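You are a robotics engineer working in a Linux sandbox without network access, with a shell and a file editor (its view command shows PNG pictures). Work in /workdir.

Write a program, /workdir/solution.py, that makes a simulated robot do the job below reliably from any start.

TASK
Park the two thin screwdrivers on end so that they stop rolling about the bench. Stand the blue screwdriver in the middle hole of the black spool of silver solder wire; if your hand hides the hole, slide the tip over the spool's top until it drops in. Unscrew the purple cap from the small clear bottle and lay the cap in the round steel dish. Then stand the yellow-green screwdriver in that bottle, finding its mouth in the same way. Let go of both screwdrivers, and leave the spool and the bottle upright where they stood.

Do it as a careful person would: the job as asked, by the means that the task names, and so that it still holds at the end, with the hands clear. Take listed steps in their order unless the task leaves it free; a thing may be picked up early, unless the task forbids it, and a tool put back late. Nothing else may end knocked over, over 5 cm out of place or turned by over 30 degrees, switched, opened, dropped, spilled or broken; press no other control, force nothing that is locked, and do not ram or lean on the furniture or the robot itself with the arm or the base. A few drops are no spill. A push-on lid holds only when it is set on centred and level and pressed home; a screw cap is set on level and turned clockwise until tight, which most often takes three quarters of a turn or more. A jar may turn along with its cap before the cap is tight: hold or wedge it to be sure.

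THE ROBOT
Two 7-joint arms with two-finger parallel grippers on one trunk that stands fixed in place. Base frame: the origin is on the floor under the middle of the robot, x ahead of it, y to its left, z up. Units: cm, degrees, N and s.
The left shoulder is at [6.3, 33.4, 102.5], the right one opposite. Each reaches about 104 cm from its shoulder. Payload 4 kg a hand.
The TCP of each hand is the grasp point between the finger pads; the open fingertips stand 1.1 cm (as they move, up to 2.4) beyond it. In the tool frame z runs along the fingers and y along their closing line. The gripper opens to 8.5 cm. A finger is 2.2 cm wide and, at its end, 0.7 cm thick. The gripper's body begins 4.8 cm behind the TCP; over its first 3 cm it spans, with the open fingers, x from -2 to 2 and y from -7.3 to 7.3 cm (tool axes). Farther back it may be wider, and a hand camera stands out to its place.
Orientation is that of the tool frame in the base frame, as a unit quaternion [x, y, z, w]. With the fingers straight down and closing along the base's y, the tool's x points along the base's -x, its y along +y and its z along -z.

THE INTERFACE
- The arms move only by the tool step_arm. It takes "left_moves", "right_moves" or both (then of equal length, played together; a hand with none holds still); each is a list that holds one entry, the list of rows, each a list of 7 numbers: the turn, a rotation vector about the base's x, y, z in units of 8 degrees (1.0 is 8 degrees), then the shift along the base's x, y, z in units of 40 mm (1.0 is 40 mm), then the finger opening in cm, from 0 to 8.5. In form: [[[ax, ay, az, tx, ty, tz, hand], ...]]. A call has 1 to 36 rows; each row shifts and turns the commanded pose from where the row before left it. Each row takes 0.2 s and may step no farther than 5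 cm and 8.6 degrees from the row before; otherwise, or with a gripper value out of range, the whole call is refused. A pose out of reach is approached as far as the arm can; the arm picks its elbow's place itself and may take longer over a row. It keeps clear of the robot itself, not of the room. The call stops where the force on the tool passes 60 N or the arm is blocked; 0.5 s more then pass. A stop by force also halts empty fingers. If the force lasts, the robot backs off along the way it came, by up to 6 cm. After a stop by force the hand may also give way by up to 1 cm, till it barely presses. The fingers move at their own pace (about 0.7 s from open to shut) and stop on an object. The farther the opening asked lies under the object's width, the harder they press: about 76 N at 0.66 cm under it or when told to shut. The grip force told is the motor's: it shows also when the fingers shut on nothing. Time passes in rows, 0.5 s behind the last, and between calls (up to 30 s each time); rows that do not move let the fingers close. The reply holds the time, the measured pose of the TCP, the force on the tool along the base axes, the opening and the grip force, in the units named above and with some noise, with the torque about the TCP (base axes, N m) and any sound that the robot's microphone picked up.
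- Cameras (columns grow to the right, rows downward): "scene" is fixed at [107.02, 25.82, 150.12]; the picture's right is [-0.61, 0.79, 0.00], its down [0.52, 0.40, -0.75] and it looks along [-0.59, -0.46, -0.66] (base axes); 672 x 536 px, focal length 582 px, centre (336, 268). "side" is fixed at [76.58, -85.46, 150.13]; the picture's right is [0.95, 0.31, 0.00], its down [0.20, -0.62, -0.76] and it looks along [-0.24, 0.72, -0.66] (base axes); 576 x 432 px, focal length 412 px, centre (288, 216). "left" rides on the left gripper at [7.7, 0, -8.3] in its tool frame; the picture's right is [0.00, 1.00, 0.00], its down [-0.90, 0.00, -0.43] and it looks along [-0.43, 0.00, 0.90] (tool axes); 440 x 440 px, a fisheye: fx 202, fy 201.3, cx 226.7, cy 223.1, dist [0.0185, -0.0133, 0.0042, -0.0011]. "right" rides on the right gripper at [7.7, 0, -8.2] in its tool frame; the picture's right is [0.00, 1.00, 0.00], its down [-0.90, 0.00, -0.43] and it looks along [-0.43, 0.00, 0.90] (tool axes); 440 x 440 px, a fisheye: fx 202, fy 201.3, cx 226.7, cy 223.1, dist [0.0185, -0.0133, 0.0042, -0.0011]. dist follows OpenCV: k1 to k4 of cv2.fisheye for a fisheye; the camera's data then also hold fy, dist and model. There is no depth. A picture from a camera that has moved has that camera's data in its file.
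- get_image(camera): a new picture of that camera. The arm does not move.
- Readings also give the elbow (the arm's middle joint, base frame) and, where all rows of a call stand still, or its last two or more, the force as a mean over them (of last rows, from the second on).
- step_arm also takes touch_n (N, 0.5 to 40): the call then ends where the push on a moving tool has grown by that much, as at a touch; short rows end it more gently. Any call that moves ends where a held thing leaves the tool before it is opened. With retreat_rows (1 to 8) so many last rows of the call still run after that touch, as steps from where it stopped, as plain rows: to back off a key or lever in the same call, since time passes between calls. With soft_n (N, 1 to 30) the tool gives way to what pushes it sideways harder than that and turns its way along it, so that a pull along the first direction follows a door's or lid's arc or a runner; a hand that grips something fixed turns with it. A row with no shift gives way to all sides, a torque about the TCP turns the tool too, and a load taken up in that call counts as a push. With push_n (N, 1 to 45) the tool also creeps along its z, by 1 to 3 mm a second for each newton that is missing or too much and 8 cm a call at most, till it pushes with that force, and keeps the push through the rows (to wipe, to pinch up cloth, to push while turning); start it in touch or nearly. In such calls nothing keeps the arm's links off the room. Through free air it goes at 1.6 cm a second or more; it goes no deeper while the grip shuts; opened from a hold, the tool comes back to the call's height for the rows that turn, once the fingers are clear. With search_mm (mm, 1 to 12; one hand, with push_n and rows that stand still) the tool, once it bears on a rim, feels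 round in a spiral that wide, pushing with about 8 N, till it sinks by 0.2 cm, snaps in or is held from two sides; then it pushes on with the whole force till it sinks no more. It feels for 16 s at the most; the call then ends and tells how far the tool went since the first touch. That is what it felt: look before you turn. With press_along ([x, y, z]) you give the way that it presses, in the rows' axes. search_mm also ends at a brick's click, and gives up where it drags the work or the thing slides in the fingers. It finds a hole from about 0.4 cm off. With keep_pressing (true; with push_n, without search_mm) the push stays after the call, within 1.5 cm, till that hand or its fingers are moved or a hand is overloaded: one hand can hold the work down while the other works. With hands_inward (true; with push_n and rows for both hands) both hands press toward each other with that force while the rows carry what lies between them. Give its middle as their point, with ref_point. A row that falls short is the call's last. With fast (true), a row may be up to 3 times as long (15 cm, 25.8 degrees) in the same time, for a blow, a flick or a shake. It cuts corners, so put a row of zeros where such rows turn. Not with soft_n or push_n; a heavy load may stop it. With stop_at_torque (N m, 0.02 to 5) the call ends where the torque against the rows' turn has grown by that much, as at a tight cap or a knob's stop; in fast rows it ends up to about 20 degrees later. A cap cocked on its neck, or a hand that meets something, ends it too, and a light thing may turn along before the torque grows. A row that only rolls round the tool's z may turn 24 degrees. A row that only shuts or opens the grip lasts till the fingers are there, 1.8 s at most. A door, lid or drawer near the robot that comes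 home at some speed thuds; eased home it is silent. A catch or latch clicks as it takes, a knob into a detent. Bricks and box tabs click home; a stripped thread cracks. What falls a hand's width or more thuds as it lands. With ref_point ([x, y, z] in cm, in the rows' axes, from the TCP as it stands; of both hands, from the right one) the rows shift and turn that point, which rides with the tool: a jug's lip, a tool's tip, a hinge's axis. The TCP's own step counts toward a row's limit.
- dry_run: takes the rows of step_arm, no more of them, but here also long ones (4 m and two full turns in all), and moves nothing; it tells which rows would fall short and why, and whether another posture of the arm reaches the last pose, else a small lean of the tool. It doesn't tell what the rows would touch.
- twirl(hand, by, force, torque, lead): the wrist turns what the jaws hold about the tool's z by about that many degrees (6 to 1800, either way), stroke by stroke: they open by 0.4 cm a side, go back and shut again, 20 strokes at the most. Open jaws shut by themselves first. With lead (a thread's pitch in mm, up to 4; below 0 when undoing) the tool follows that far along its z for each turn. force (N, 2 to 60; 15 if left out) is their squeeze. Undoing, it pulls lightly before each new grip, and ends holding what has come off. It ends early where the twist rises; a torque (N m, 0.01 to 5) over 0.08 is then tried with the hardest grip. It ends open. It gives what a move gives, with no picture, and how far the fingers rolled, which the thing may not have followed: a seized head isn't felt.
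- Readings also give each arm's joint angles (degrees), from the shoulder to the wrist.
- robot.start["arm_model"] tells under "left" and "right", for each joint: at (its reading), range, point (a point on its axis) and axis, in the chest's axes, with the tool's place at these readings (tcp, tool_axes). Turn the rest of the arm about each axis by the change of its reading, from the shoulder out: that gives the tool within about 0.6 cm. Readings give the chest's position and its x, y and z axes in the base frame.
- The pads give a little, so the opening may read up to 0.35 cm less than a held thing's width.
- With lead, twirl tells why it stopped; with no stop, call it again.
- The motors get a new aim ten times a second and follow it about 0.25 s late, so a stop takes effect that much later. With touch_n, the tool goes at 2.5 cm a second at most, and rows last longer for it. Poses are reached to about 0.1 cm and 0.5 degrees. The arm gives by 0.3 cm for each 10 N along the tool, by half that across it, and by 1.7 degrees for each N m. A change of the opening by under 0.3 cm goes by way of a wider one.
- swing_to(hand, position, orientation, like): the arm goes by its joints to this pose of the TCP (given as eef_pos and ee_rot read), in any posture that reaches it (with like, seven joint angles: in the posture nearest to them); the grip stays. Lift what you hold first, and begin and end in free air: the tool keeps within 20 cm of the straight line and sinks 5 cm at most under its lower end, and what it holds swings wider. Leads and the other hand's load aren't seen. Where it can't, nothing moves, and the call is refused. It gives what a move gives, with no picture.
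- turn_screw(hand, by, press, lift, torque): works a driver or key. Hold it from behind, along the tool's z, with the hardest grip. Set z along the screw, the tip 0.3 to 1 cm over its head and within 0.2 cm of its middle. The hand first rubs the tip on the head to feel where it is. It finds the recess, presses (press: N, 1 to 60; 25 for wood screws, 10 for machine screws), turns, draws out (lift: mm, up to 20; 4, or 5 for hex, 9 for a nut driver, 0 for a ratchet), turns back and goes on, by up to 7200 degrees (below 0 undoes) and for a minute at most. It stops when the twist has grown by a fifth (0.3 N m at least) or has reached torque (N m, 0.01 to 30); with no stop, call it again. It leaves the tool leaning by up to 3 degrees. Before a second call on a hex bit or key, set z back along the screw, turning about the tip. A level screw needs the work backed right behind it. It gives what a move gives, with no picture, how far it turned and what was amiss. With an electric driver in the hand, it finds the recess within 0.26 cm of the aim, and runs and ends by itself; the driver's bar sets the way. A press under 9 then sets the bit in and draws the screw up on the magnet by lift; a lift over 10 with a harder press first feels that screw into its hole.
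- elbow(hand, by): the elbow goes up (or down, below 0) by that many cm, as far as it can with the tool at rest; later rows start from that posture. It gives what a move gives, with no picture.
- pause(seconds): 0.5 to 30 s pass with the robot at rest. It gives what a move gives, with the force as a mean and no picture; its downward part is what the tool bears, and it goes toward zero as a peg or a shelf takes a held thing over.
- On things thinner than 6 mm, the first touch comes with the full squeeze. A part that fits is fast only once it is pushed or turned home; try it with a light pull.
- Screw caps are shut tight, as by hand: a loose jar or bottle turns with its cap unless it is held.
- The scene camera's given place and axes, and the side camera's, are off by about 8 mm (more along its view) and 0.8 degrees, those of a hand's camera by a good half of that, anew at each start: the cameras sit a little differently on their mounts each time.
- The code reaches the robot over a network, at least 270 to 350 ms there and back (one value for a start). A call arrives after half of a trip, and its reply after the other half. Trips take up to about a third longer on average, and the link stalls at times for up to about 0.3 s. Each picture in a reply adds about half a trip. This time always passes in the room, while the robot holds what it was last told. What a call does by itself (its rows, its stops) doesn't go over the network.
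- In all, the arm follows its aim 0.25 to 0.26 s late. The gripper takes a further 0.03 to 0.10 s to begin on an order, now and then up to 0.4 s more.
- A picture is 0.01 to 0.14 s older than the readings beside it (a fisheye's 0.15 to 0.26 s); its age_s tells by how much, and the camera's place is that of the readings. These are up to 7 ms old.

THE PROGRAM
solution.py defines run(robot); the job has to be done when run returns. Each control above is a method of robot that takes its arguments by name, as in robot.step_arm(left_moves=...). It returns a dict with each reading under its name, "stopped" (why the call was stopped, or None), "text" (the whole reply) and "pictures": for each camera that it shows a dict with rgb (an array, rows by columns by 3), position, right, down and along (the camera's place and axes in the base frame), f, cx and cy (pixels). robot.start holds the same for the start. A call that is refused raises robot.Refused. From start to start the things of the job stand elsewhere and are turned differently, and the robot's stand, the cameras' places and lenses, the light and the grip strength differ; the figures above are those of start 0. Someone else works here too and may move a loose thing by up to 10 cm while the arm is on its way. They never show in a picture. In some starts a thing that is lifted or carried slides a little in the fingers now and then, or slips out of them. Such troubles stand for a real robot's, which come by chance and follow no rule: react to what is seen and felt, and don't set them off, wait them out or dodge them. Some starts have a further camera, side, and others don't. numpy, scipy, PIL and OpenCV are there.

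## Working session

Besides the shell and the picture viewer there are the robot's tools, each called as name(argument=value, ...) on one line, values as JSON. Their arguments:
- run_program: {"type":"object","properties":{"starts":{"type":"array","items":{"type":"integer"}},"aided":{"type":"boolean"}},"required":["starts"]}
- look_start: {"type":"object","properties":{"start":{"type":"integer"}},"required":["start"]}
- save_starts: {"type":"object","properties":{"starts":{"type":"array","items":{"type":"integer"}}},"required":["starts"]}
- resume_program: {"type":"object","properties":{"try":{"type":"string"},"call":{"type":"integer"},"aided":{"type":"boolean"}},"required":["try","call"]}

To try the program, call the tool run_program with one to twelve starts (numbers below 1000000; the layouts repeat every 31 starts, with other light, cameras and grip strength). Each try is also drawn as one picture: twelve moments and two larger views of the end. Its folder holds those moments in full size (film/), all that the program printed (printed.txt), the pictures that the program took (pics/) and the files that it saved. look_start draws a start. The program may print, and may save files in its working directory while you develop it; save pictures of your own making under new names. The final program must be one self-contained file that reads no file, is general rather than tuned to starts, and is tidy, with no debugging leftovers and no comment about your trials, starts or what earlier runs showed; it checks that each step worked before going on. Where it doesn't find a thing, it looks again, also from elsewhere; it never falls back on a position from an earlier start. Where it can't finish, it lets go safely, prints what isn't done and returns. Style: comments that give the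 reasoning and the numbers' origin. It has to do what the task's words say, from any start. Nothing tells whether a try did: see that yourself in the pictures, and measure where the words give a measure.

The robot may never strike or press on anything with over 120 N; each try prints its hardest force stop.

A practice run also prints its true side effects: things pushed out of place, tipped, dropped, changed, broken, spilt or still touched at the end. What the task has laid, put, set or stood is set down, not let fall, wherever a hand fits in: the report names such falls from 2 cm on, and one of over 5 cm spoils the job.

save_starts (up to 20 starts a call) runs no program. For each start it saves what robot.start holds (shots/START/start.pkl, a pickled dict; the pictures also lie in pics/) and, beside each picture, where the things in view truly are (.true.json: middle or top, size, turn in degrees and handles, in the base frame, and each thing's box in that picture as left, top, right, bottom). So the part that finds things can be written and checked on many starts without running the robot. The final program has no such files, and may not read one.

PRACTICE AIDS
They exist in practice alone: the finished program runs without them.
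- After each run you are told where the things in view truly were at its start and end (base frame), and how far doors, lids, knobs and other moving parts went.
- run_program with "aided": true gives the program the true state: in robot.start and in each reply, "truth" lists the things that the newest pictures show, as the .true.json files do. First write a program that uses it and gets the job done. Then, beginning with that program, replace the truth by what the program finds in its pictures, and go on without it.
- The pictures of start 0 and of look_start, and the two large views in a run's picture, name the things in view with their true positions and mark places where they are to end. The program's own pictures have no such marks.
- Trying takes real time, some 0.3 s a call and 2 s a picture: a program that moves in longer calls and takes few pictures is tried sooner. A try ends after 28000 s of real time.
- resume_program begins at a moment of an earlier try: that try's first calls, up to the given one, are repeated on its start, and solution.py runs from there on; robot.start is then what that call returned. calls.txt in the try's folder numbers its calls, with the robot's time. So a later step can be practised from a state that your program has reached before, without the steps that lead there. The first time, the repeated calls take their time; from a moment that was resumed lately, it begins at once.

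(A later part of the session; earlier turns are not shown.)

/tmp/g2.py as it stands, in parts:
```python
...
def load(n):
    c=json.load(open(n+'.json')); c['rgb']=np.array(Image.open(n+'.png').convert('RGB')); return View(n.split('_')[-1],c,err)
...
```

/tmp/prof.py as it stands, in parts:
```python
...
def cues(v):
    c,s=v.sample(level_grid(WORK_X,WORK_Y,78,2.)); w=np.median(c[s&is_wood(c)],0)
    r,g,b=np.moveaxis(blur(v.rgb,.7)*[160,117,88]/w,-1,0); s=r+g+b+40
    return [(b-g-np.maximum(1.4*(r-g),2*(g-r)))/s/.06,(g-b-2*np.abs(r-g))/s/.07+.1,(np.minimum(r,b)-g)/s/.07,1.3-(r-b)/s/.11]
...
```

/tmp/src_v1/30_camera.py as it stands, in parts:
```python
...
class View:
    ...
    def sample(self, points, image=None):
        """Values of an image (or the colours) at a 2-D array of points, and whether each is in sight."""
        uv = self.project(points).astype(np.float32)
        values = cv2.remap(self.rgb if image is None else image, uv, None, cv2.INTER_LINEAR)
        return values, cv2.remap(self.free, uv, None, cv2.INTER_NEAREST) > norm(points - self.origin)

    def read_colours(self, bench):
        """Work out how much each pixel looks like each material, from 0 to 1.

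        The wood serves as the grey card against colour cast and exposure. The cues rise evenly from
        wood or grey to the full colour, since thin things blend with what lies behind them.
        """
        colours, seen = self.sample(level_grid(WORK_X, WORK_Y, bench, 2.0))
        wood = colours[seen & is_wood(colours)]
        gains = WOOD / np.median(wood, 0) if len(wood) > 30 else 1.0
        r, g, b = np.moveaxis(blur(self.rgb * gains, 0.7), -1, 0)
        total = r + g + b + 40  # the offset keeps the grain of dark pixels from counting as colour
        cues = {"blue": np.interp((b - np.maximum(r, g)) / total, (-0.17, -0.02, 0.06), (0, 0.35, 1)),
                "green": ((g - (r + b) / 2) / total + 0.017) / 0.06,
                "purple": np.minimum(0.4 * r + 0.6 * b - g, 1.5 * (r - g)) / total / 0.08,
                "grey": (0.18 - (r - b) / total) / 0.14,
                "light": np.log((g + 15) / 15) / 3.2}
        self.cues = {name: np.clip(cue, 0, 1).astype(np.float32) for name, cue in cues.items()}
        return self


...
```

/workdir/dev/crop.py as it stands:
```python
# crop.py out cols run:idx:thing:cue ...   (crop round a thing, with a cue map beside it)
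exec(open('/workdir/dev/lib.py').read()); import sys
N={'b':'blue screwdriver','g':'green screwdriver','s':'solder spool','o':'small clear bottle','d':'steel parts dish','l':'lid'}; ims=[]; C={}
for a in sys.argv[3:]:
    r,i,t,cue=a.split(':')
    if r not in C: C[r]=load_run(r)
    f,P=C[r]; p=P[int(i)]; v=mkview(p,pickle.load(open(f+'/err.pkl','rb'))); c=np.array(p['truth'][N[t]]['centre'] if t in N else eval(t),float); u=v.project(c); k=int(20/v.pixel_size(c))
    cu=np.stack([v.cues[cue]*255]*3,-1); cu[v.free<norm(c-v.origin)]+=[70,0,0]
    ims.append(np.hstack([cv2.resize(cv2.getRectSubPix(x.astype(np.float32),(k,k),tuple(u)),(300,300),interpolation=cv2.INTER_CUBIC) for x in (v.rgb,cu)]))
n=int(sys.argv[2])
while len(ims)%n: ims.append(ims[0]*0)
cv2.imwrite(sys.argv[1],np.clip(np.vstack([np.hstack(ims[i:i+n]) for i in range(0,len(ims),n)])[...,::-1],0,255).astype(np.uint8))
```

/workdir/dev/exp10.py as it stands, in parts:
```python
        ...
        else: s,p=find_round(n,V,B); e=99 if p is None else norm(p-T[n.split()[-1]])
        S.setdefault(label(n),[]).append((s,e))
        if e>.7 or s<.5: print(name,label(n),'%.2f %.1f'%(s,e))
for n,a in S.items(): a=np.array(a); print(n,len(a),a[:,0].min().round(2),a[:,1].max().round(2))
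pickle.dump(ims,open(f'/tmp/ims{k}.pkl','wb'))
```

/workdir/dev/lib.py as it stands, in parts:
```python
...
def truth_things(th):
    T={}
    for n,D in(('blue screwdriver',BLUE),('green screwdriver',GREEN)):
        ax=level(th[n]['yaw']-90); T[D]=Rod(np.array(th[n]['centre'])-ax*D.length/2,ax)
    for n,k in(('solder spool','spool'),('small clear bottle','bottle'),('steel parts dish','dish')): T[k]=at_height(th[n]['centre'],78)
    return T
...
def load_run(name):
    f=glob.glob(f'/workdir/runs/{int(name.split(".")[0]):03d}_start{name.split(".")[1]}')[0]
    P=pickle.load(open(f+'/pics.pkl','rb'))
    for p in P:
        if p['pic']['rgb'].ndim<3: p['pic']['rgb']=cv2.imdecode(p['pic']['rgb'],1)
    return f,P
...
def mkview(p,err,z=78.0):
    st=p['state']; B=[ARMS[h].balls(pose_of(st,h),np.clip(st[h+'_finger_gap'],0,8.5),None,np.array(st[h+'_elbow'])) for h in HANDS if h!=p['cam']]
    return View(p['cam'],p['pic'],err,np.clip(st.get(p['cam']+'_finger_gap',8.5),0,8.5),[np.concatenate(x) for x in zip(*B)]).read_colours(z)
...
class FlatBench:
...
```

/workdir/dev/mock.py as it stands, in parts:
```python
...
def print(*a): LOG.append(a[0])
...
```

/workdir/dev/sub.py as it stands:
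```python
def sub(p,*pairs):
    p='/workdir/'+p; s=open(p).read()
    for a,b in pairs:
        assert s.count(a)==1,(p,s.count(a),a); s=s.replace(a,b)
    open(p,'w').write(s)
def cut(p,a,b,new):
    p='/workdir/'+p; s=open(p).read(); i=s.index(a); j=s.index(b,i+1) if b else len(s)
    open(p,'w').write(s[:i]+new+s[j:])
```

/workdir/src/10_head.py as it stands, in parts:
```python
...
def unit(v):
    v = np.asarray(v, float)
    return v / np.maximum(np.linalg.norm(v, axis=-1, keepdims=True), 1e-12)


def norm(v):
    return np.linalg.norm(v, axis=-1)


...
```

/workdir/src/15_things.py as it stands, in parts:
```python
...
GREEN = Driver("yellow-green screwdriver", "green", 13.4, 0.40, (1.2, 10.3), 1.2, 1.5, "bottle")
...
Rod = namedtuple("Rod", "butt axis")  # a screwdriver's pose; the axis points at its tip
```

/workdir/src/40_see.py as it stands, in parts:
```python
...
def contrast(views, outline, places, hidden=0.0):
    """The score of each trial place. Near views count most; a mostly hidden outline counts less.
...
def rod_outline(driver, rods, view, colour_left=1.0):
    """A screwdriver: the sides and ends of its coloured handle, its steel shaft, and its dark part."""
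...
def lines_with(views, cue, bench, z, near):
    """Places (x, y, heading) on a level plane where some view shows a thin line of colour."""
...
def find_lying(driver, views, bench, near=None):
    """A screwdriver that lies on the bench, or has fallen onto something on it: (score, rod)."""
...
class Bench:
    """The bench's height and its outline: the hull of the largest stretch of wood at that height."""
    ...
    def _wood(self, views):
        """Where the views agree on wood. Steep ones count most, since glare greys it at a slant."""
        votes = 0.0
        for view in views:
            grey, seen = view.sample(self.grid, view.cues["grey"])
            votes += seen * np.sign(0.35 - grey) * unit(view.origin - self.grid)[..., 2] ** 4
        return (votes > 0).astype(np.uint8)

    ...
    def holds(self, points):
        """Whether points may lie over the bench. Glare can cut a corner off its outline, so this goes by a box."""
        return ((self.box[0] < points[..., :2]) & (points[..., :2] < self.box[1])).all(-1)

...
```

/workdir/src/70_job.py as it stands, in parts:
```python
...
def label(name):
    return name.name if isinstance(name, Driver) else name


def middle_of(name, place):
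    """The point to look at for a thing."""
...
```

View /tmp/c.png

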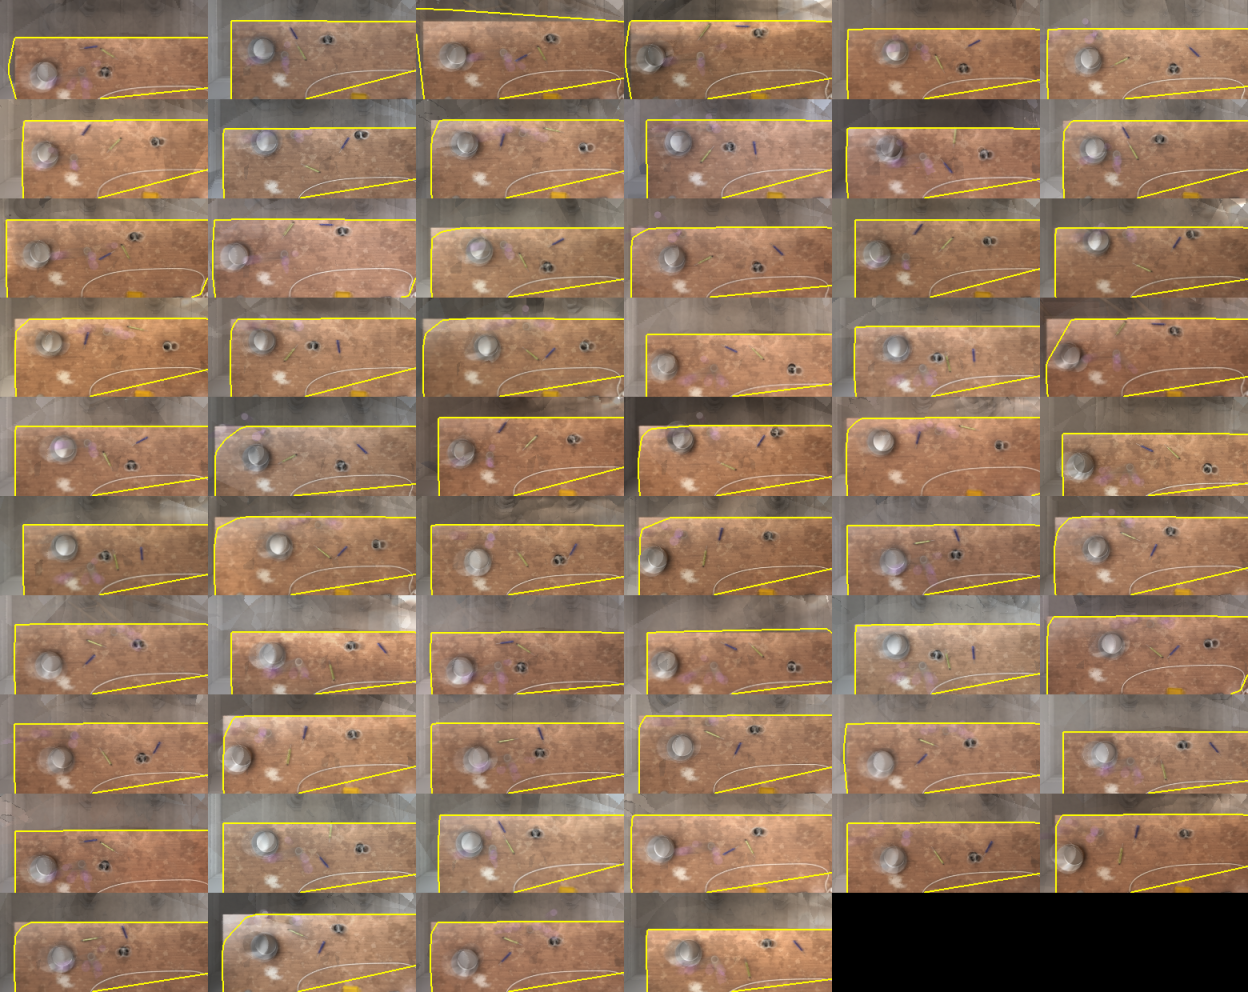

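```bash
cd /workdir && grep "find green" runs/023_start108/trace.txt | head -8; python3 dev/crop.py /tmp/c.png 2 23.108:13:g:green 23.108:14:g:green 23.108:15:g:green "23.108:14:[97,12,79]:green"; cat > /tmp/t.py <<'E'
exec(open('/workdir/dev/lib.py').read())
f,P=load_run('23.108'); err=pickle.load(open(f+'/err.pkl','rb'))
B=Bench([mkview(p,err) for p in P if p['tag']=='get_ready'],77.95)
V=[mkview(P[i],err) for i in (13,14,15)]; T=truth_things(P[15]['truth'])
print(find_lying(GREEN,V,B),find_lying(GREEN,V,B,T[GREEN].butt)); print([contrast([v],lambda p,view:rod_outline(GREEN,Rod(T[GREEN].butt[None],T[GREEN].axis[None]),view),np.zeros((1,3))) for v in V])
L=np.array(lines_with(V,'green',B,78.35,None)); print(len(L),(norm(L[:,:2]-[63,-19])<6).sum())
E
python3 /tmp/t.py
```

```text
[51]    find green all (0.52 ([ 60.36 -25.97  78.35] [0.43 0.9  0.  ]) False)
[61]    find green near (0.42 ([ 60.38 -25.87  78.35] [0.43 0.9  0.  ]) False)
[67]    find green near (0.47 ([ 60.46 -25.74  78.35] [0.42 0.91 0.  ]) False)
[113]    find green near (0.52 ([ 60.38 -25.94  78.35] [0.43 0.9  0.  ]) False)
[124]    find green near (0.63 ([ 60.72 -26.19  78.35] [0.39 0.92 0.  ]) False)
[138]    find green near (0.51 ([ 60.36 -25.95  78.35] [0.43 0.9  0.  ]) False)
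[147]    find green near (0.63 ([ 60.71 -26.16  78.35] [0.39 0.92 0.  ]) False)
[161]    find green near (0.52 ([ 60.36 -25.97  78.35] [0.43 0.9  0.  ]) False)
(0.48659765404603145, Rod(butt=array([96.34, 18.55, 78.35]), axis=array([-0.01, -1.  ,  0.  ]))) (0.5232741484329009, Rod(butt=array([ 60.34, -25.96,  78.35]), axis=array([0.43, 0.9 , 0.  ])))
[array([0.51]), array([0.68]), array([0.34])]
695 365
```

View /tmp/c.png

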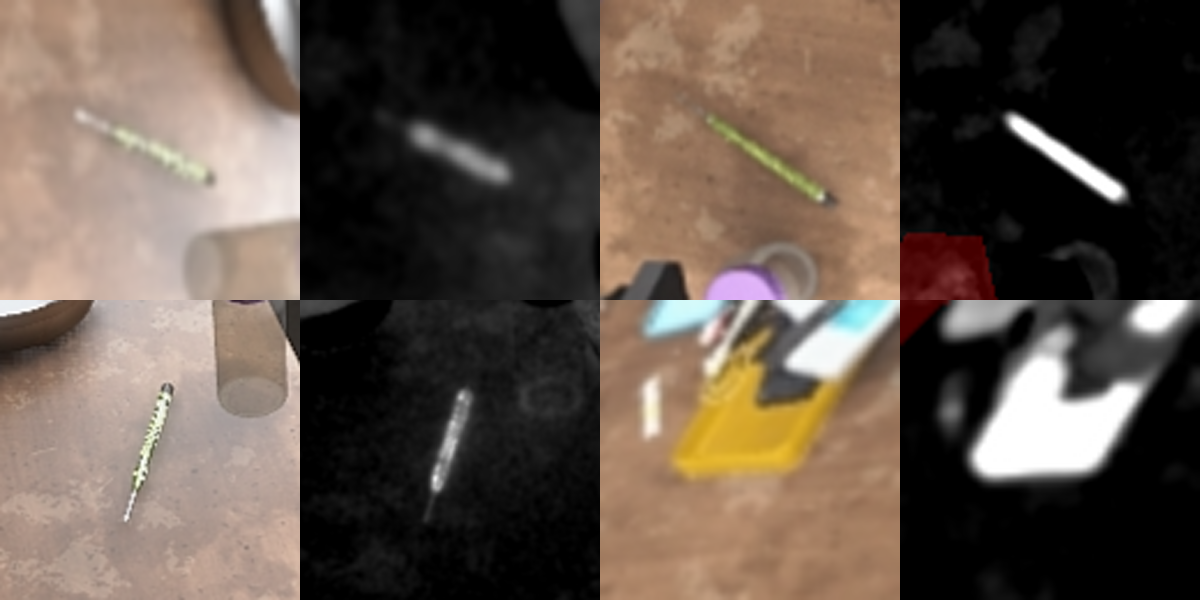

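```bash
cd /workdir && cat > /tmp/e.py <<'E'
exec(open('/workdir/dev/sub.py').read())
sub('src/40_see.py',('[..., 2] ** 4','[..., 2] ** 2'))
sub('src/30_camera.py',('''"green": ((g - (r + b) / 2) / total + 0.017) / 0.06,''','''"green": np.minimum((g - (r + b) / 2) / total + 0.017, (g - r) / total + 0.11) / 0.06,  # not yellow'''))
sub('dev/exp10.py',('''        S.setdefault(label(n),[]).append((s,e))
''','''        c=middle_of(n if isinstance(n,Driver) else n.split()[-1],T[n if isinstance(n,Driver) else n.split()[-1]]); B2=FlatBench(); B2.holds=lambda q:B.holds(q)&(norm(q[...,:2]-c[:2])>14)
        s2,p2=(find_lying if isinstance(n,Driver) else find_round)(n,V,B2)
        if s2>.4: print(name,label(n),'FALSE %.2f'%s2,p2)
        S.setdefault(label(n),[]).append((s,e,s2))
'''),("a[:,1].max().round(2))","a[:,1].max().round(2),np.percentile(a[:,2],[50,100]))"))
E
python3 /tmp/e.py; export OMP_NUM_THREADS=1 OPENBLAS_NUM_THREADS=1; python3 dev/exp10.py 0 & python3 dev/exp10.py 1; wait; cat > dev/exp10r.py <<'E'
import pickle,cv2,numpy as np
I=pickle.load(open('/tmp/ims0.pkl','rb'))+pickle.load(open('/tmp/ims1.pkl','rb'))
while len(I)%6: I.append(I[0]*0)
cv2.imwrite('/tmp/c.png',cv2.resize(np.vstack([np.hstack(I[i:i+6]) for i in range(0,len(I),6)])[...,::-1].astype(np.uint8),None,fx=.7,fy=.7,interpolation=cv2.INTER_AREA))
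E
python3 dev/exp10r.py
```

```text
012.37 yellow-green screwdriver FALSE 0.58 Rod(butt=array([94.37, 52.85, 84.74]), axis=array([ 0.9 ,  0.21, -0.37]))
018.62 blue screwdriver FALSE 0.41 Rod(butt=array([ 84.72, -62.33,  78.52]), axis=array([-1.  ,  0.01,  0.  ]))
018.70 yellow-green screwdriver FALSE 0.48 Rod(butt=array([93.57, 52.55, 85.26]), axis=array([ 0.91,  0.18, -0.38]))
019.76 yellow-green screwdriver FALSE 0.53 Rod(butt=array([92.06, 28.12, 86.07]), axis=array([ 0.85,  0.23, -0.48]))
021.100 blue screwdriver FALSE 0.52 Rod(butt=array([ 93.57, -38.46,  87.16]), axis=array([ 0.75, -0.21, -0.63]))
021.100 yellow-green screwdriver FALSE 0.52 Rod(butt=array([93.71, 51.21, 86.26]), axis=array([ 0.85,  0.3 , -0.44]))
023.101 yellow-green screwdriver FALSE 0.56 Rod(butt=array([93.02, 53.74, 86.29]), axis=array([ 0.9 ,  0.01, -0.43]))
spool 29 0.71 0.13 [0.11 0.18]
dish 29 0.5 0.42 [0.16 0.23]
capped bottle 29 0.62 0.16 [0.15 0.37]
blue screwdriver 29 0.61 0.35 [0.08 0.52]
yellow-green screwdriver 29 0.64 0.47 [0.08 0.58]
012.38 blue screwdriver FALSE 0.50 Rod(butt=array([ 96.07, -39.15,  84.83]), axis=array([ 0.75, -0.21, -0.63]))
012.38 yellow-green screwdriver FALSE 0.58 Rod(butt=array([92.44, 51.83, 86.03]), axis=array([ 0.7 ,  0.45, -0.56]))
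016.42 yellow-green screwdriver FALSE 0.53 Rod(butt=array([ 98.75, -61.89,  83.02]), axis=array([-0.07,  0.98,  0.16]))
016.46 blue screwdriver FALSE 0.49 Rod(butt=array([ 95.57, -35.01,  85.95]), axis=array([ 0.71, -0.1 , -0.7 ]))
016.46 yellow-green screwdriver FALSE 0.48 Rod(butt=array([ 98.97, -62.08,  82.69]), axis=array([-0.07,  0.99,  0.14]))
018.73 yellow-green screwdriver FALSE 0.52 Rod(butt=array([ 99.  , -61.86,  82.68]), axis=array([-0.06,  0.98,  0.17]))
021.99 blue screwdriver FALSE 0.51 Rod(butt=array([ 96.52, -39.15,  84.55]), axis=array([ 0.76, -0.22, -0.61]))
021.99 yellow-green screwdriver FALSE 0.63 Rod(butt=array([103.54,  54.46,  80.94]), axis=array([-0.91, -0.11,  0.39]))
023.108 blue screwdriver FALSE 0.50 Rod(butt=array([ 95.66, -35.01,  85.83]), axis=array([ 0.75, -0.12, -0.65]))
spool 29 0.7 0.15 [0.08 0.15]
dish 29 0.53 0.44 [0.12 0.23]
capped bottle 29 0.63 0.17 [0.12 0.3 ]
blue screwdriver 29 0.66 0.33 [0.09 0.51]
yellow-green screwdriver 29 0.52 0.39 [0.08 0.63]
```

View /tmp/c.png

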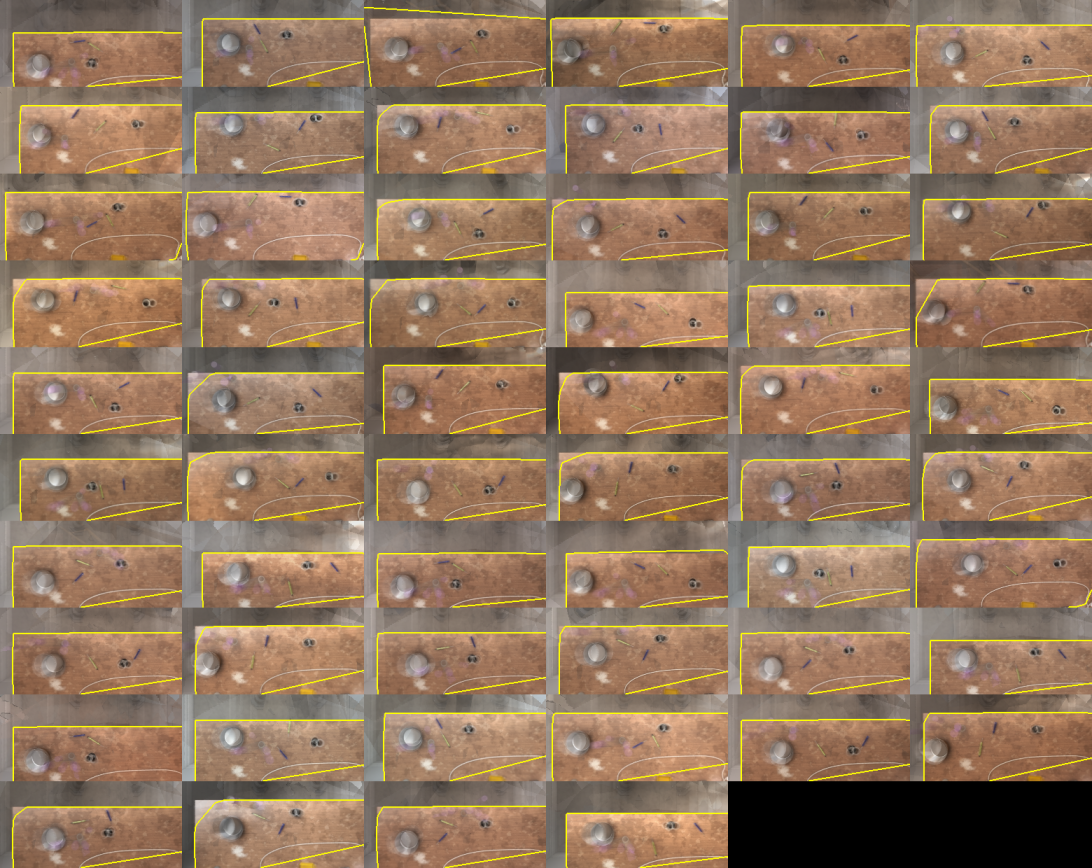

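```bash
cd /workdir && cat > /tmp/t.py <<'E'
exec(open('/workdir/dev/lib.py').read())
ims=[]
for name in ['12.35','23.108']:
    f,P=load_run(name); err=pickle.load(open(f+'/err.pkl','rb')); W=[mkview(p,err) for p in P if p['tag']=='get_ready' and p['cam']!='side']; B=Bench(W,78)
    S=[v.sample(B.grid) for v in W]; mean=sum(c*s[...,None] for c,s in S)/(sum(s for c,s in S)[...,None]+1e-6)
    votes=0
    for view in W:
        grey, seen = view.sample(B.grid, view.cues["grey"]); votes += seen * np.sign(0.35 - grey) * unit(view.origin - B.grid)[..., 2] ** 2
    ims.append(np.hstack([mean,np.stack([np.clip(votes,0,2)*127,(B.inset>0)*60,np.clip(-votes,0,2)*127],-1)]))
cv2.imwrite('/tmp/c.png',cv2.resize(np.vstack(ims)[...,::-1].astype(np.uint8),None,fx=2,fy=2))
E
python3 /tmp/t.py
```

```text
(no output)
```

View /tmp/c.png

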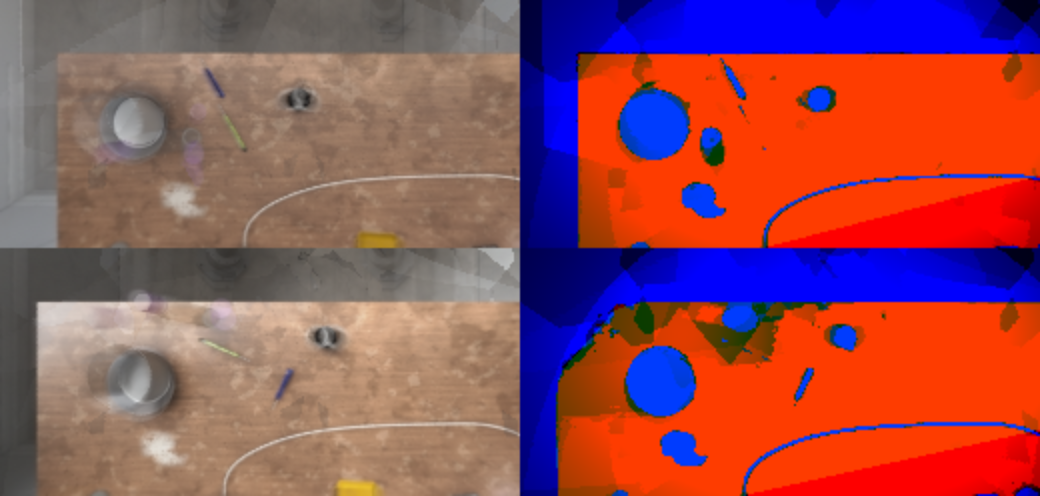

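```bash
cd /workdir && wc -l src/*.py && cat dev/build.sh && cat src/10_head.py src/15_things.py
```

```text
   104 src/10_head.py
    26 src/15_things.py
   262 src/20_arm.py
   218 src/30_camera.py
   309 src/40_see.py
   477 src/50_plan.py
   194 src/60_body.py
   684 src/70_job.py
  2274 total
cd /workdir && cat src/*.py dev/trace.py $@ > solution.py && python3 - <<'P'
import ast,builtins,symtable
src=open('solution.py').read(); g={}; exec(compile(src,'s','exec'),g)
def walk(t):
    for s in t.get_symbols():
        if s.is_global() and s.is_referenced() and s.get_name() not in g and not hasattr(builtins,s.get_name()) and s.get_name() not in('TR','BODY'): print('UNDEFINED',s.get_name(),'in',t.get_name())
    for c in t.get_children(): walk(c)
walk(symtable.symtable(src,'s','exec'))
P
"""Park two screwdrivers on end: the blue one in the solder spool, the yellow-green one in the bottle.

Plan
  1. Calibrate all cameras against each other on the grain of the bench, which also gives its height.
  2. Pick the blue screwdriver up by the end of its handle, turn it upright, measure it in the hand
     with the other hand's camera and lower it into the spool's middle hole until it stands.
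  3. Hold the bottle with one hand, unscrew the cap in strokes with the other, lay the cap in the dish.
  4. Stand the yellow-green screwdriver in the bottle as in 2.
Everything is looked at again just before it is touched, since it may have been moved, and each step
is checked in new pictures before the next one begins.

Units are cm, degrees and N, in the base frame unless tool axes are named.
"""
import itertools
from collections import Counter, namedtuple

import cv2
import numpy as np
from scipy.optimize import least_squares
from scipy.spatial.transform import Rotation

HANDS = ("left", "right")
OTHER = {"left": "right", "right": "left"}
UP = np.array([0.0, 0.0, 1.0])


class Setback(Exception):
    """A step did not work out; the caller looks again and tries anew."""


# A freak picture or pose may also upset the arithmetic; that is a reason to look again, too.
MISHAPS = (Setback, ArithmeticError, LookupError, ValueError)


# ---------------------------------------------------------------------------------------- geometry

def unit(v):
    v = np.asarray(v, float)
    return v / np.maximum(np.linalg.norm(v, axis=-1, keepdims=True), 1e-12)


def norm(v):
    return np.linalg.norm(v, axis=-1)


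def axis_turn(axis, degrees):
    """Rotation matrices about the x (0), y (1) or z (2) axis, for one angle or an array of them."""
    angle = np.radians(np.asarray(degrees, float))
    i, j = (axis + 1) % 3, (axis + 2) % 3
    m = np.zeros(angle.shape + (3, 3))
    m[..., axis, axis] = 1.0
    m[..., i, i] = m[..., j, j] = np.cos(angle)
    m[..., j, i] = np.sin(angle)
    m[..., i, j] = -np.sin(angle)
    return m


def rot_x(degrees):
    return axis_turn(0, degrees)


def rot_y(degrees):
    return axis_turn(1, degrees)


def rot_z(degrees):
    return axis_turn(2, degrees)


def tipped(toward, tilt):
    """The turn that leans an upright thing by `tilt` in the direction `toward`."""
    return rot_z(toward) @ rot_y(tilt) @ rot_z(-toward)


def turn_between(r_from, r_to):
    """The rotation vector, in degrees, that takes one orientation to another."""
    return Rotation.from_matrix(r_to @ np.swapaxes(r_from, -1, -2)).as_rotvec(degrees=True)


def turned(rotvec):
    return Rotation.from_rotvec(rotvec, degrees=True).as_matrix()


def heading(v):
    return float(np.degrees(np.arctan2(v[1], v[0])))


def level(degrees):
    return rot_z(degrees)[..., 0]


def at_height(points, z):
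    xy = np.asarray(points, float)[..., :2]
    return np.concatenate([xy, np.full_like(xy[..., :1], z)], -1)


def combinations(*choices):
    """Every combination of the choices, one row for each kind of choice."""
    return np.array(list(itertools.product(*choices)), float).T


def angle_between(a, b):
    return float(np.degrees(np.arccos(np.clip(unit(a) @ unit(b), -1.0, 1.0))))


# -------------------------------------------------------------------------------------- the things
# Sizes of the parts, as listed for them or measured in calibrated close-ups.

# `colour_span` is the coloured part of the handle, `dark_end` the end of its dark part and `grip_at`
# the place for the pads, all counted from the butt. The yellow-green one stands only 2.7 cm out of
# the bottle, so it is held very high.
Driver = namedtuple("Driver", "name colour length radius colour_span dark_end grip_at holder")
BLUE = Driver("blue screwdriver", "blue", 11.1, 0.52, (0.0, 8.1), 8.1, 2.2, "spool")
GREEN = Driver("yellow-green screwdriver", "green", 13.4, 0.40, (1.2, 10.3), 1.2, 1.5, "bottle")

SPOOL_RADIUS, SPOOL_RING_INSIDE, SPOOL_HOLE, SPOOL_HEIGHT = 2.7, 1.8, 0.75, 2.9
BOTTLE_RADIUS, BOTTLE_SHOULDER, BOTTLE_NECK, BOTTLE_MOUTH, BOTTLE_HEIGHT = 2.4, 8.3, 1.55, 1.3, 11.2
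CAP_RADIUS, CAP_HEIGHT, CAP_TOP = 1.8, 1.9, 11.5
COLLAR_RADIUS, COLLAR_HEIGHT = 1.65, 9.1  # the purple tamper ring, which stays on the bottle
DISH_RADIUS, DISH_FLOOR_RADIUS, DISH_FLOOR, DISH_HEIGHT = 7.4, 5.5, 0.35, 4.3
HOLDER_HEIGHT = {"spool": SPOOL_HEIGHT, "bottle": BOTTLE_HEIGHT}
HOLDER_BORE = {"spool": SPOOL_HOLE, "bottle": BOTTLE_MOUTH}
HOLDER_INSIDE = {"spool": SPOOL_HOLE, "bottle": 2.0}
HOLDER_FLOOR = {"spool": 0.0, "bottle": 0.5}  # the spool's hole goes right through

# What the hands can reach at bench height; things are searched for here.
WORK_X, WORK_Y = (38.0, 100.0), (-76.0, 54.0)

Rod = namedtuple("Rod", "butt axis")  # a screwdriver's pose; the axis points at its tip
```

```bash
cd /workdir && cat src/30_camera.py
```

```text
# ----------------------------------------------------------------------------------------- cameras

class View:
    """One picture with its camera.

    `errors` holds each camera's mounting error once it is known. `gap` is the opening of the camera's
    own hand, and `balls` cover the parts of the robot that may stand in the picture.
    """

    def __init__(self, name, picture, errors, gap, balls):
        self.name, self.errors, self.cues = name, errors, {}
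        self.rgb = np.asarray(picture["rgb"])[..., :3].astype(np.float32)
        self.given_origin = np.array(picture["position"], float)
        axes = np.column_stack([picture["right"], picture["down"], picture["along"]])
        self.given_axes = Rotation.from_matrix(axes).as_matrix()
        self.focal = np.array([picture["f"], picture.get("fy", picture["f"])], float)
        self.centre = np.array([picture["cx"], picture["cy"]], float)
        self.fisheye = picture.get("model") == "fisheye"
        self.dist = np.array(picture.get("dist", np.zeros(4)), float)
        self.free = self._free_sight(gap, balls)

    def frame(self, error=None):
        """The camera's place and axes, corrected by a shift (cm) and a turn (degrees) in its own axes."""
        error = self.errors.get(self.name, np.zeros(6)) if error is None else error
        return self.given_origin + self.given_axes @ error[:3], self.given_axes @ turned(error[3:])

    @property
    def origin(self):
        return self.frame()[0]

    def _bend(self, theta):
        k, t2 = self.dist, theta * theta
        return 1 + t2 * (k[0] + t2 * (k[1] + t2 * (k[2] + t2 * k[3])))

    def _pixels(self, local):
        if self.fisheye:
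            r = np.hypot(local[..., 0], local[..., 1]) + 1e-9
            theta = np.minimum(np.arctan2(r, local[..., 2]), 1.5)
            scale = theta * self._bend(theta) / r
        else:
            scale = 1 / np.maximum(local[..., 2], 1e-3)
        return self.centre + self.focal * local[..., :2] * scale[..., None]

    def project(self, points):
        origin, axes = self.frame()
        return self._pixels((points - origin) @ axes)

    def local_rays(self, pixels):
        xy = (pixels - self.centre) / self.focal
        if not self.fisheye:
            return unit(np.concatenate([xy, np.ones_like(xy[..., :1])], -1))
        bent = norm(xy)[..., None] + 1e-9
        theta = bent
        for _ in range(5):
            theta = bent / self._bend(theta)
        return np.concatenate([xy / bent * np.sin(theta), np.cos(theta)], -1)

    def pixel_size(self, points):
        return norm(points - self.origin) / self.focal[0]

    def _free_sight(self, gap, balls):
        """How far each pixel sees before it meets the robot; zero where it shows nothing of use."""
        free = np.zeros(self.rgb.shape[:2], np.float32)
        free[2:-2, 2:-2] = np.inf
        origin, axes = self.frame()
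        local = (balls[0] - origin) @ axes
        for k in np.argsort(-norm(local)):
            if local[k, 2] > balls[1][k] / 2:
                outline = self._pixels(local[k] + balls[1][k] * CIRCLE[:, :2] @ square_to(local[k]))
                cv2.fillConvexPoly(free, np.clip(outline, -9999, 9999).astype(np.int32), float(norm(local[k])))
        if self.name in HANDS:
            rows, cols = np.indices(free.shape)
            free[np.hypot(cols - self.centre[0], rows - self.centre[1]) > 1.08 * self.focal[0]] = 0  # image circle
            free[rows > self.centre[1] + 0.7 * self.focal[1]] = 0  # the gripper's body
            for box in gripper_boxes(gap):
                outline = self.project(self.given_origin + (box - CAMERA_IN_TOOL) @ CAMERA_AXES_IN_TOOL @ self.given_axes.T)
                cv2.fillConvexPoly(free, cv2.convexHull(outline.astype(np.int32)), 0)
        return free

    def sample(self, points, image=None):
        """Values of an image (or the colours) at a 2-D array of points, and whether each is in sight."""
        uv = self.project(points).astype(np.float32)
        values = cv2.remap(self.rgb if image is None else image, uv, None, cv2.INTER_LINEAR)
        return values, cv2.remap(self.free, uv, None, cv2.INTER_NEAREST) > norm(points - self.origin)

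    def read_colours(self, bench):
        """Work out how much each pixel looks like each material, from 0 to 1.

        The wood serves as the grey card against colour cast and exposure. The cues rise evenly from
        wood or grey to the full colour, since thin things blend with what lies behind them.
        """
        colours, seen = self.sample(level_grid(WORK_X, WORK_Y, bench, 2.0))
        wood = colours[seen & is_wood(colours)]
        gains = WOOD / np.median(wood, 0) if len(wood) > 30 else 1.0
        r, g, b = np.moveaxis(blur(self.rgb * gains, 0.7), -1, 0)
        total = r + g + b + 40  # the offset keeps the grain of dark pixels from counting as colour
        cues = {"blue": np.interp((b - np.maximum(r, g)) / total, (-0.17, -0.02, 0.06), (0, 0.35, 1)),
                "green": np.minimum((g - (r + b) / 2) / total + 0.017, (g - r) / total + 0.11) / 0.06,  # not yellow
                "purple": np.minimum(0.4 * r + 0.6 * b - g, 1.5 * (r - g)) / total / 0.08,
                "grey": (0.18 - (r - b) / total) / 0.14,
                "light": np.log((g + 15) / 15) / 3.2}
        self.cues = {name: np.clip(cue, 0, 1).astype(np.float32) for name, cue in cues.items()}
        return self


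WOOD = np.array([160.0, 117.0, 88.0])  # the bench's median colour in a well exposed picture
CIRCLE = rot_z(np.arange(0, 360, 15))[..., 0]


def square_to(direction):
    """Two unit vectors square to a direction and to each other."""
    first = unit(np.cross(direction, [1e-3, 2e-3, 1.0]))
    return np.stack([first, np.cross(unit(direction), first)], -2)


def level_grid(x_range, y_range, z, step):
    """Points of a level plane; rows run along x and columns along y."""
    x, y = np.meshgrid(np.arange(*x_range, step), np.arange(*y_range, step), indexing="ij")
    return np.stack([x, y, np.full_like(x, z)], -1)


def meet_height(origin, rays, z):
    return origin + rays * ((z - origin[..., 2]) / rays[..., 2])[..., None]


def blur(image, sigma):
    return cv2.GaussianBlur(image.astype(np.float32), (0, 0), sigma)


def peak_offset(before, at, after):
    """Where a parabola through three samples peaks, in samples from the middle one."""
    return 0.5 * (before - after) / np.minimum(before - 2 * at + after, -1e-9)


def is_wood(colours):
    """The bench is a warm brown: red well above blue, green between them."""
    r, g, b = np.moveaxis(colours, -1, 0)
    return (r > 1.3 * b) & (r > 1.08 * g) & (g > b) & (r > 45)


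def grain_matches(views, z, search, step=0.15, half=14):
    """Find the same patches of wood grain in pairs of views, both laid flat on the plane at height z.

    Returns the two views' indices and the two rays in their cameras' axes for each match.
    """
    grid = level_grid(WORK_X, WORK_Y, z, step)
    span = int(search / step)
    flats = []
    for view in views:
        colours, seen = view.sample(grid)
        sight = grid - view.origin
        # A pixel's footprint grows with distance and slant; beyond 0.45 cm the grain is gone.
        sharp = norm(sight) ** 2 / np.abs(sight[..., 2]) / view.focal[0] < 0.45
        grey = np.log(colours.sum(-1) + 30)
        good = cv2.erode((seen & sharp & is_wood(blur(colours, 1.5))).astype(np.uint8),
                         np.ones((2 * half + 1,) * 2, np.uint8))
        flats.append((blur(grey, 1.0) - blur(grey, 4.0), good > 0))
    edge = half + span
    spots = np.zeros(grid.shape[:2], bool)
    spots[edge:-edge:half + 4, edge:-edge:half + 4] = True
    first, second, rays_a, rays_b = [], [], [], []
    for a, b in itertools.combinations(range(len(views)), 2):
        shared = np.argwhere(spots & flats[a][1] & flats[b][1])
        pairs = []
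        for i, j in shared[::max(1, len(shared) // 70)]:
            patch = flats[a][0][i - half:i + half + 1, j - half:j + half + 1]
            area = flats[b][0][i - edge:i + edge + 1, j - edge:j + edge + 1]
            fit = cv2.matchTemplate(area, patch, cv2.TM_CCOEFF_NORMED)
            u, v = np.unravel_index(fit.argmax(), fit.shape)
            if fit[u, v] > 0.6 and 0 < u < 2 * span and 0 < v < 2 * span:
                shift = [u - span + peak_offset(*fit[u - 1:u + 2, v]),
                         v - span + peak_offset(*fit[u, v - 1:v + 2]), 0]
                pairs.append((grid[i, j], grid[i, j] + step * np.array(shift)))
        if pairs:
            pairs = np.array(pairs)
            first += [a] * len(pairs)
            second += [b] * len(pairs)
            rays_a += list(views[a].local_rays(views[a].project(pairs[:, 0])))
            rays_b += list(views[b].local_rays(views[b].project(pairs[:, 1])))
    return np.array(first, int), np.array(second, int), np.array(rays_a), np.array(rays_b)


def rough_height(views):
    """The bench's height to about 2 cm: of the usual heights, the one at which most of the grain matches."""
    return float(max(np.arange(64, 93, 2), key=lambda z: len(grain_matches(views, z, 2.5)[0])))


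def calibrate(views, errors, z):
    """Fit each camera's mounting error and the bench's height so that all views agree on the grain.

    The hands' poses are exact, so views from differently turned hands pin the errors down.
    Fills `errors`; returns the height and the median disagreement that is left, both in cm.
    """
    names = sorted({view.name for view in views})
    # The data sheet's errors: 0.8 cm and 0.8 degrees for fixed cameras, a good half on a hand.
    spread = np.repeat([0.5 if name in HANDS else 0.9 for name in names], 6)
    x = np.append(np.concatenate([errors.get(name, np.zeros(6)) for name in names]), z)
    for search, tolerance in ((4.0, 0.3), (0.8, 0.05)):
        first, second, rays_a, rays_b = grain_matches(views, x[-1], search)
        if len(first) < 50:
            raise Setback("too little of the bench is in sight to calibrate the cameras")

        def disagreement(x):
            frames = [view.frame(x[:-1].reshape(-1, 6)[names.index(view.name)]) for view in views]
            origins, axes = (np.array(part) for part in zip(*frames))
            a, b = (meet_height(origins[k], np.einsum("nij,nj->ni", axes[k], rays), x[-1])
                    for k, rays in ((first, rays_a), (second, rays_b)))
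            return (a - b)[:, :2]

        def residuals(x):
            return np.concatenate([disagreement(x).ravel(), 0.03 * x[:-1] / spread])

        x = least_squares(residuals, x, loss="soft_l1", f_scale=tolerance, max_nfev=20).x
        x = least_squares(residuals, x, loss="cauchy", f_scale=tolerance, max_nfev=20).x
        errors.update(zip(names, x[:-1].reshape(-1, 6)))
    return float(x[-1]), float(np.median(norm(disagreement(x))))
```

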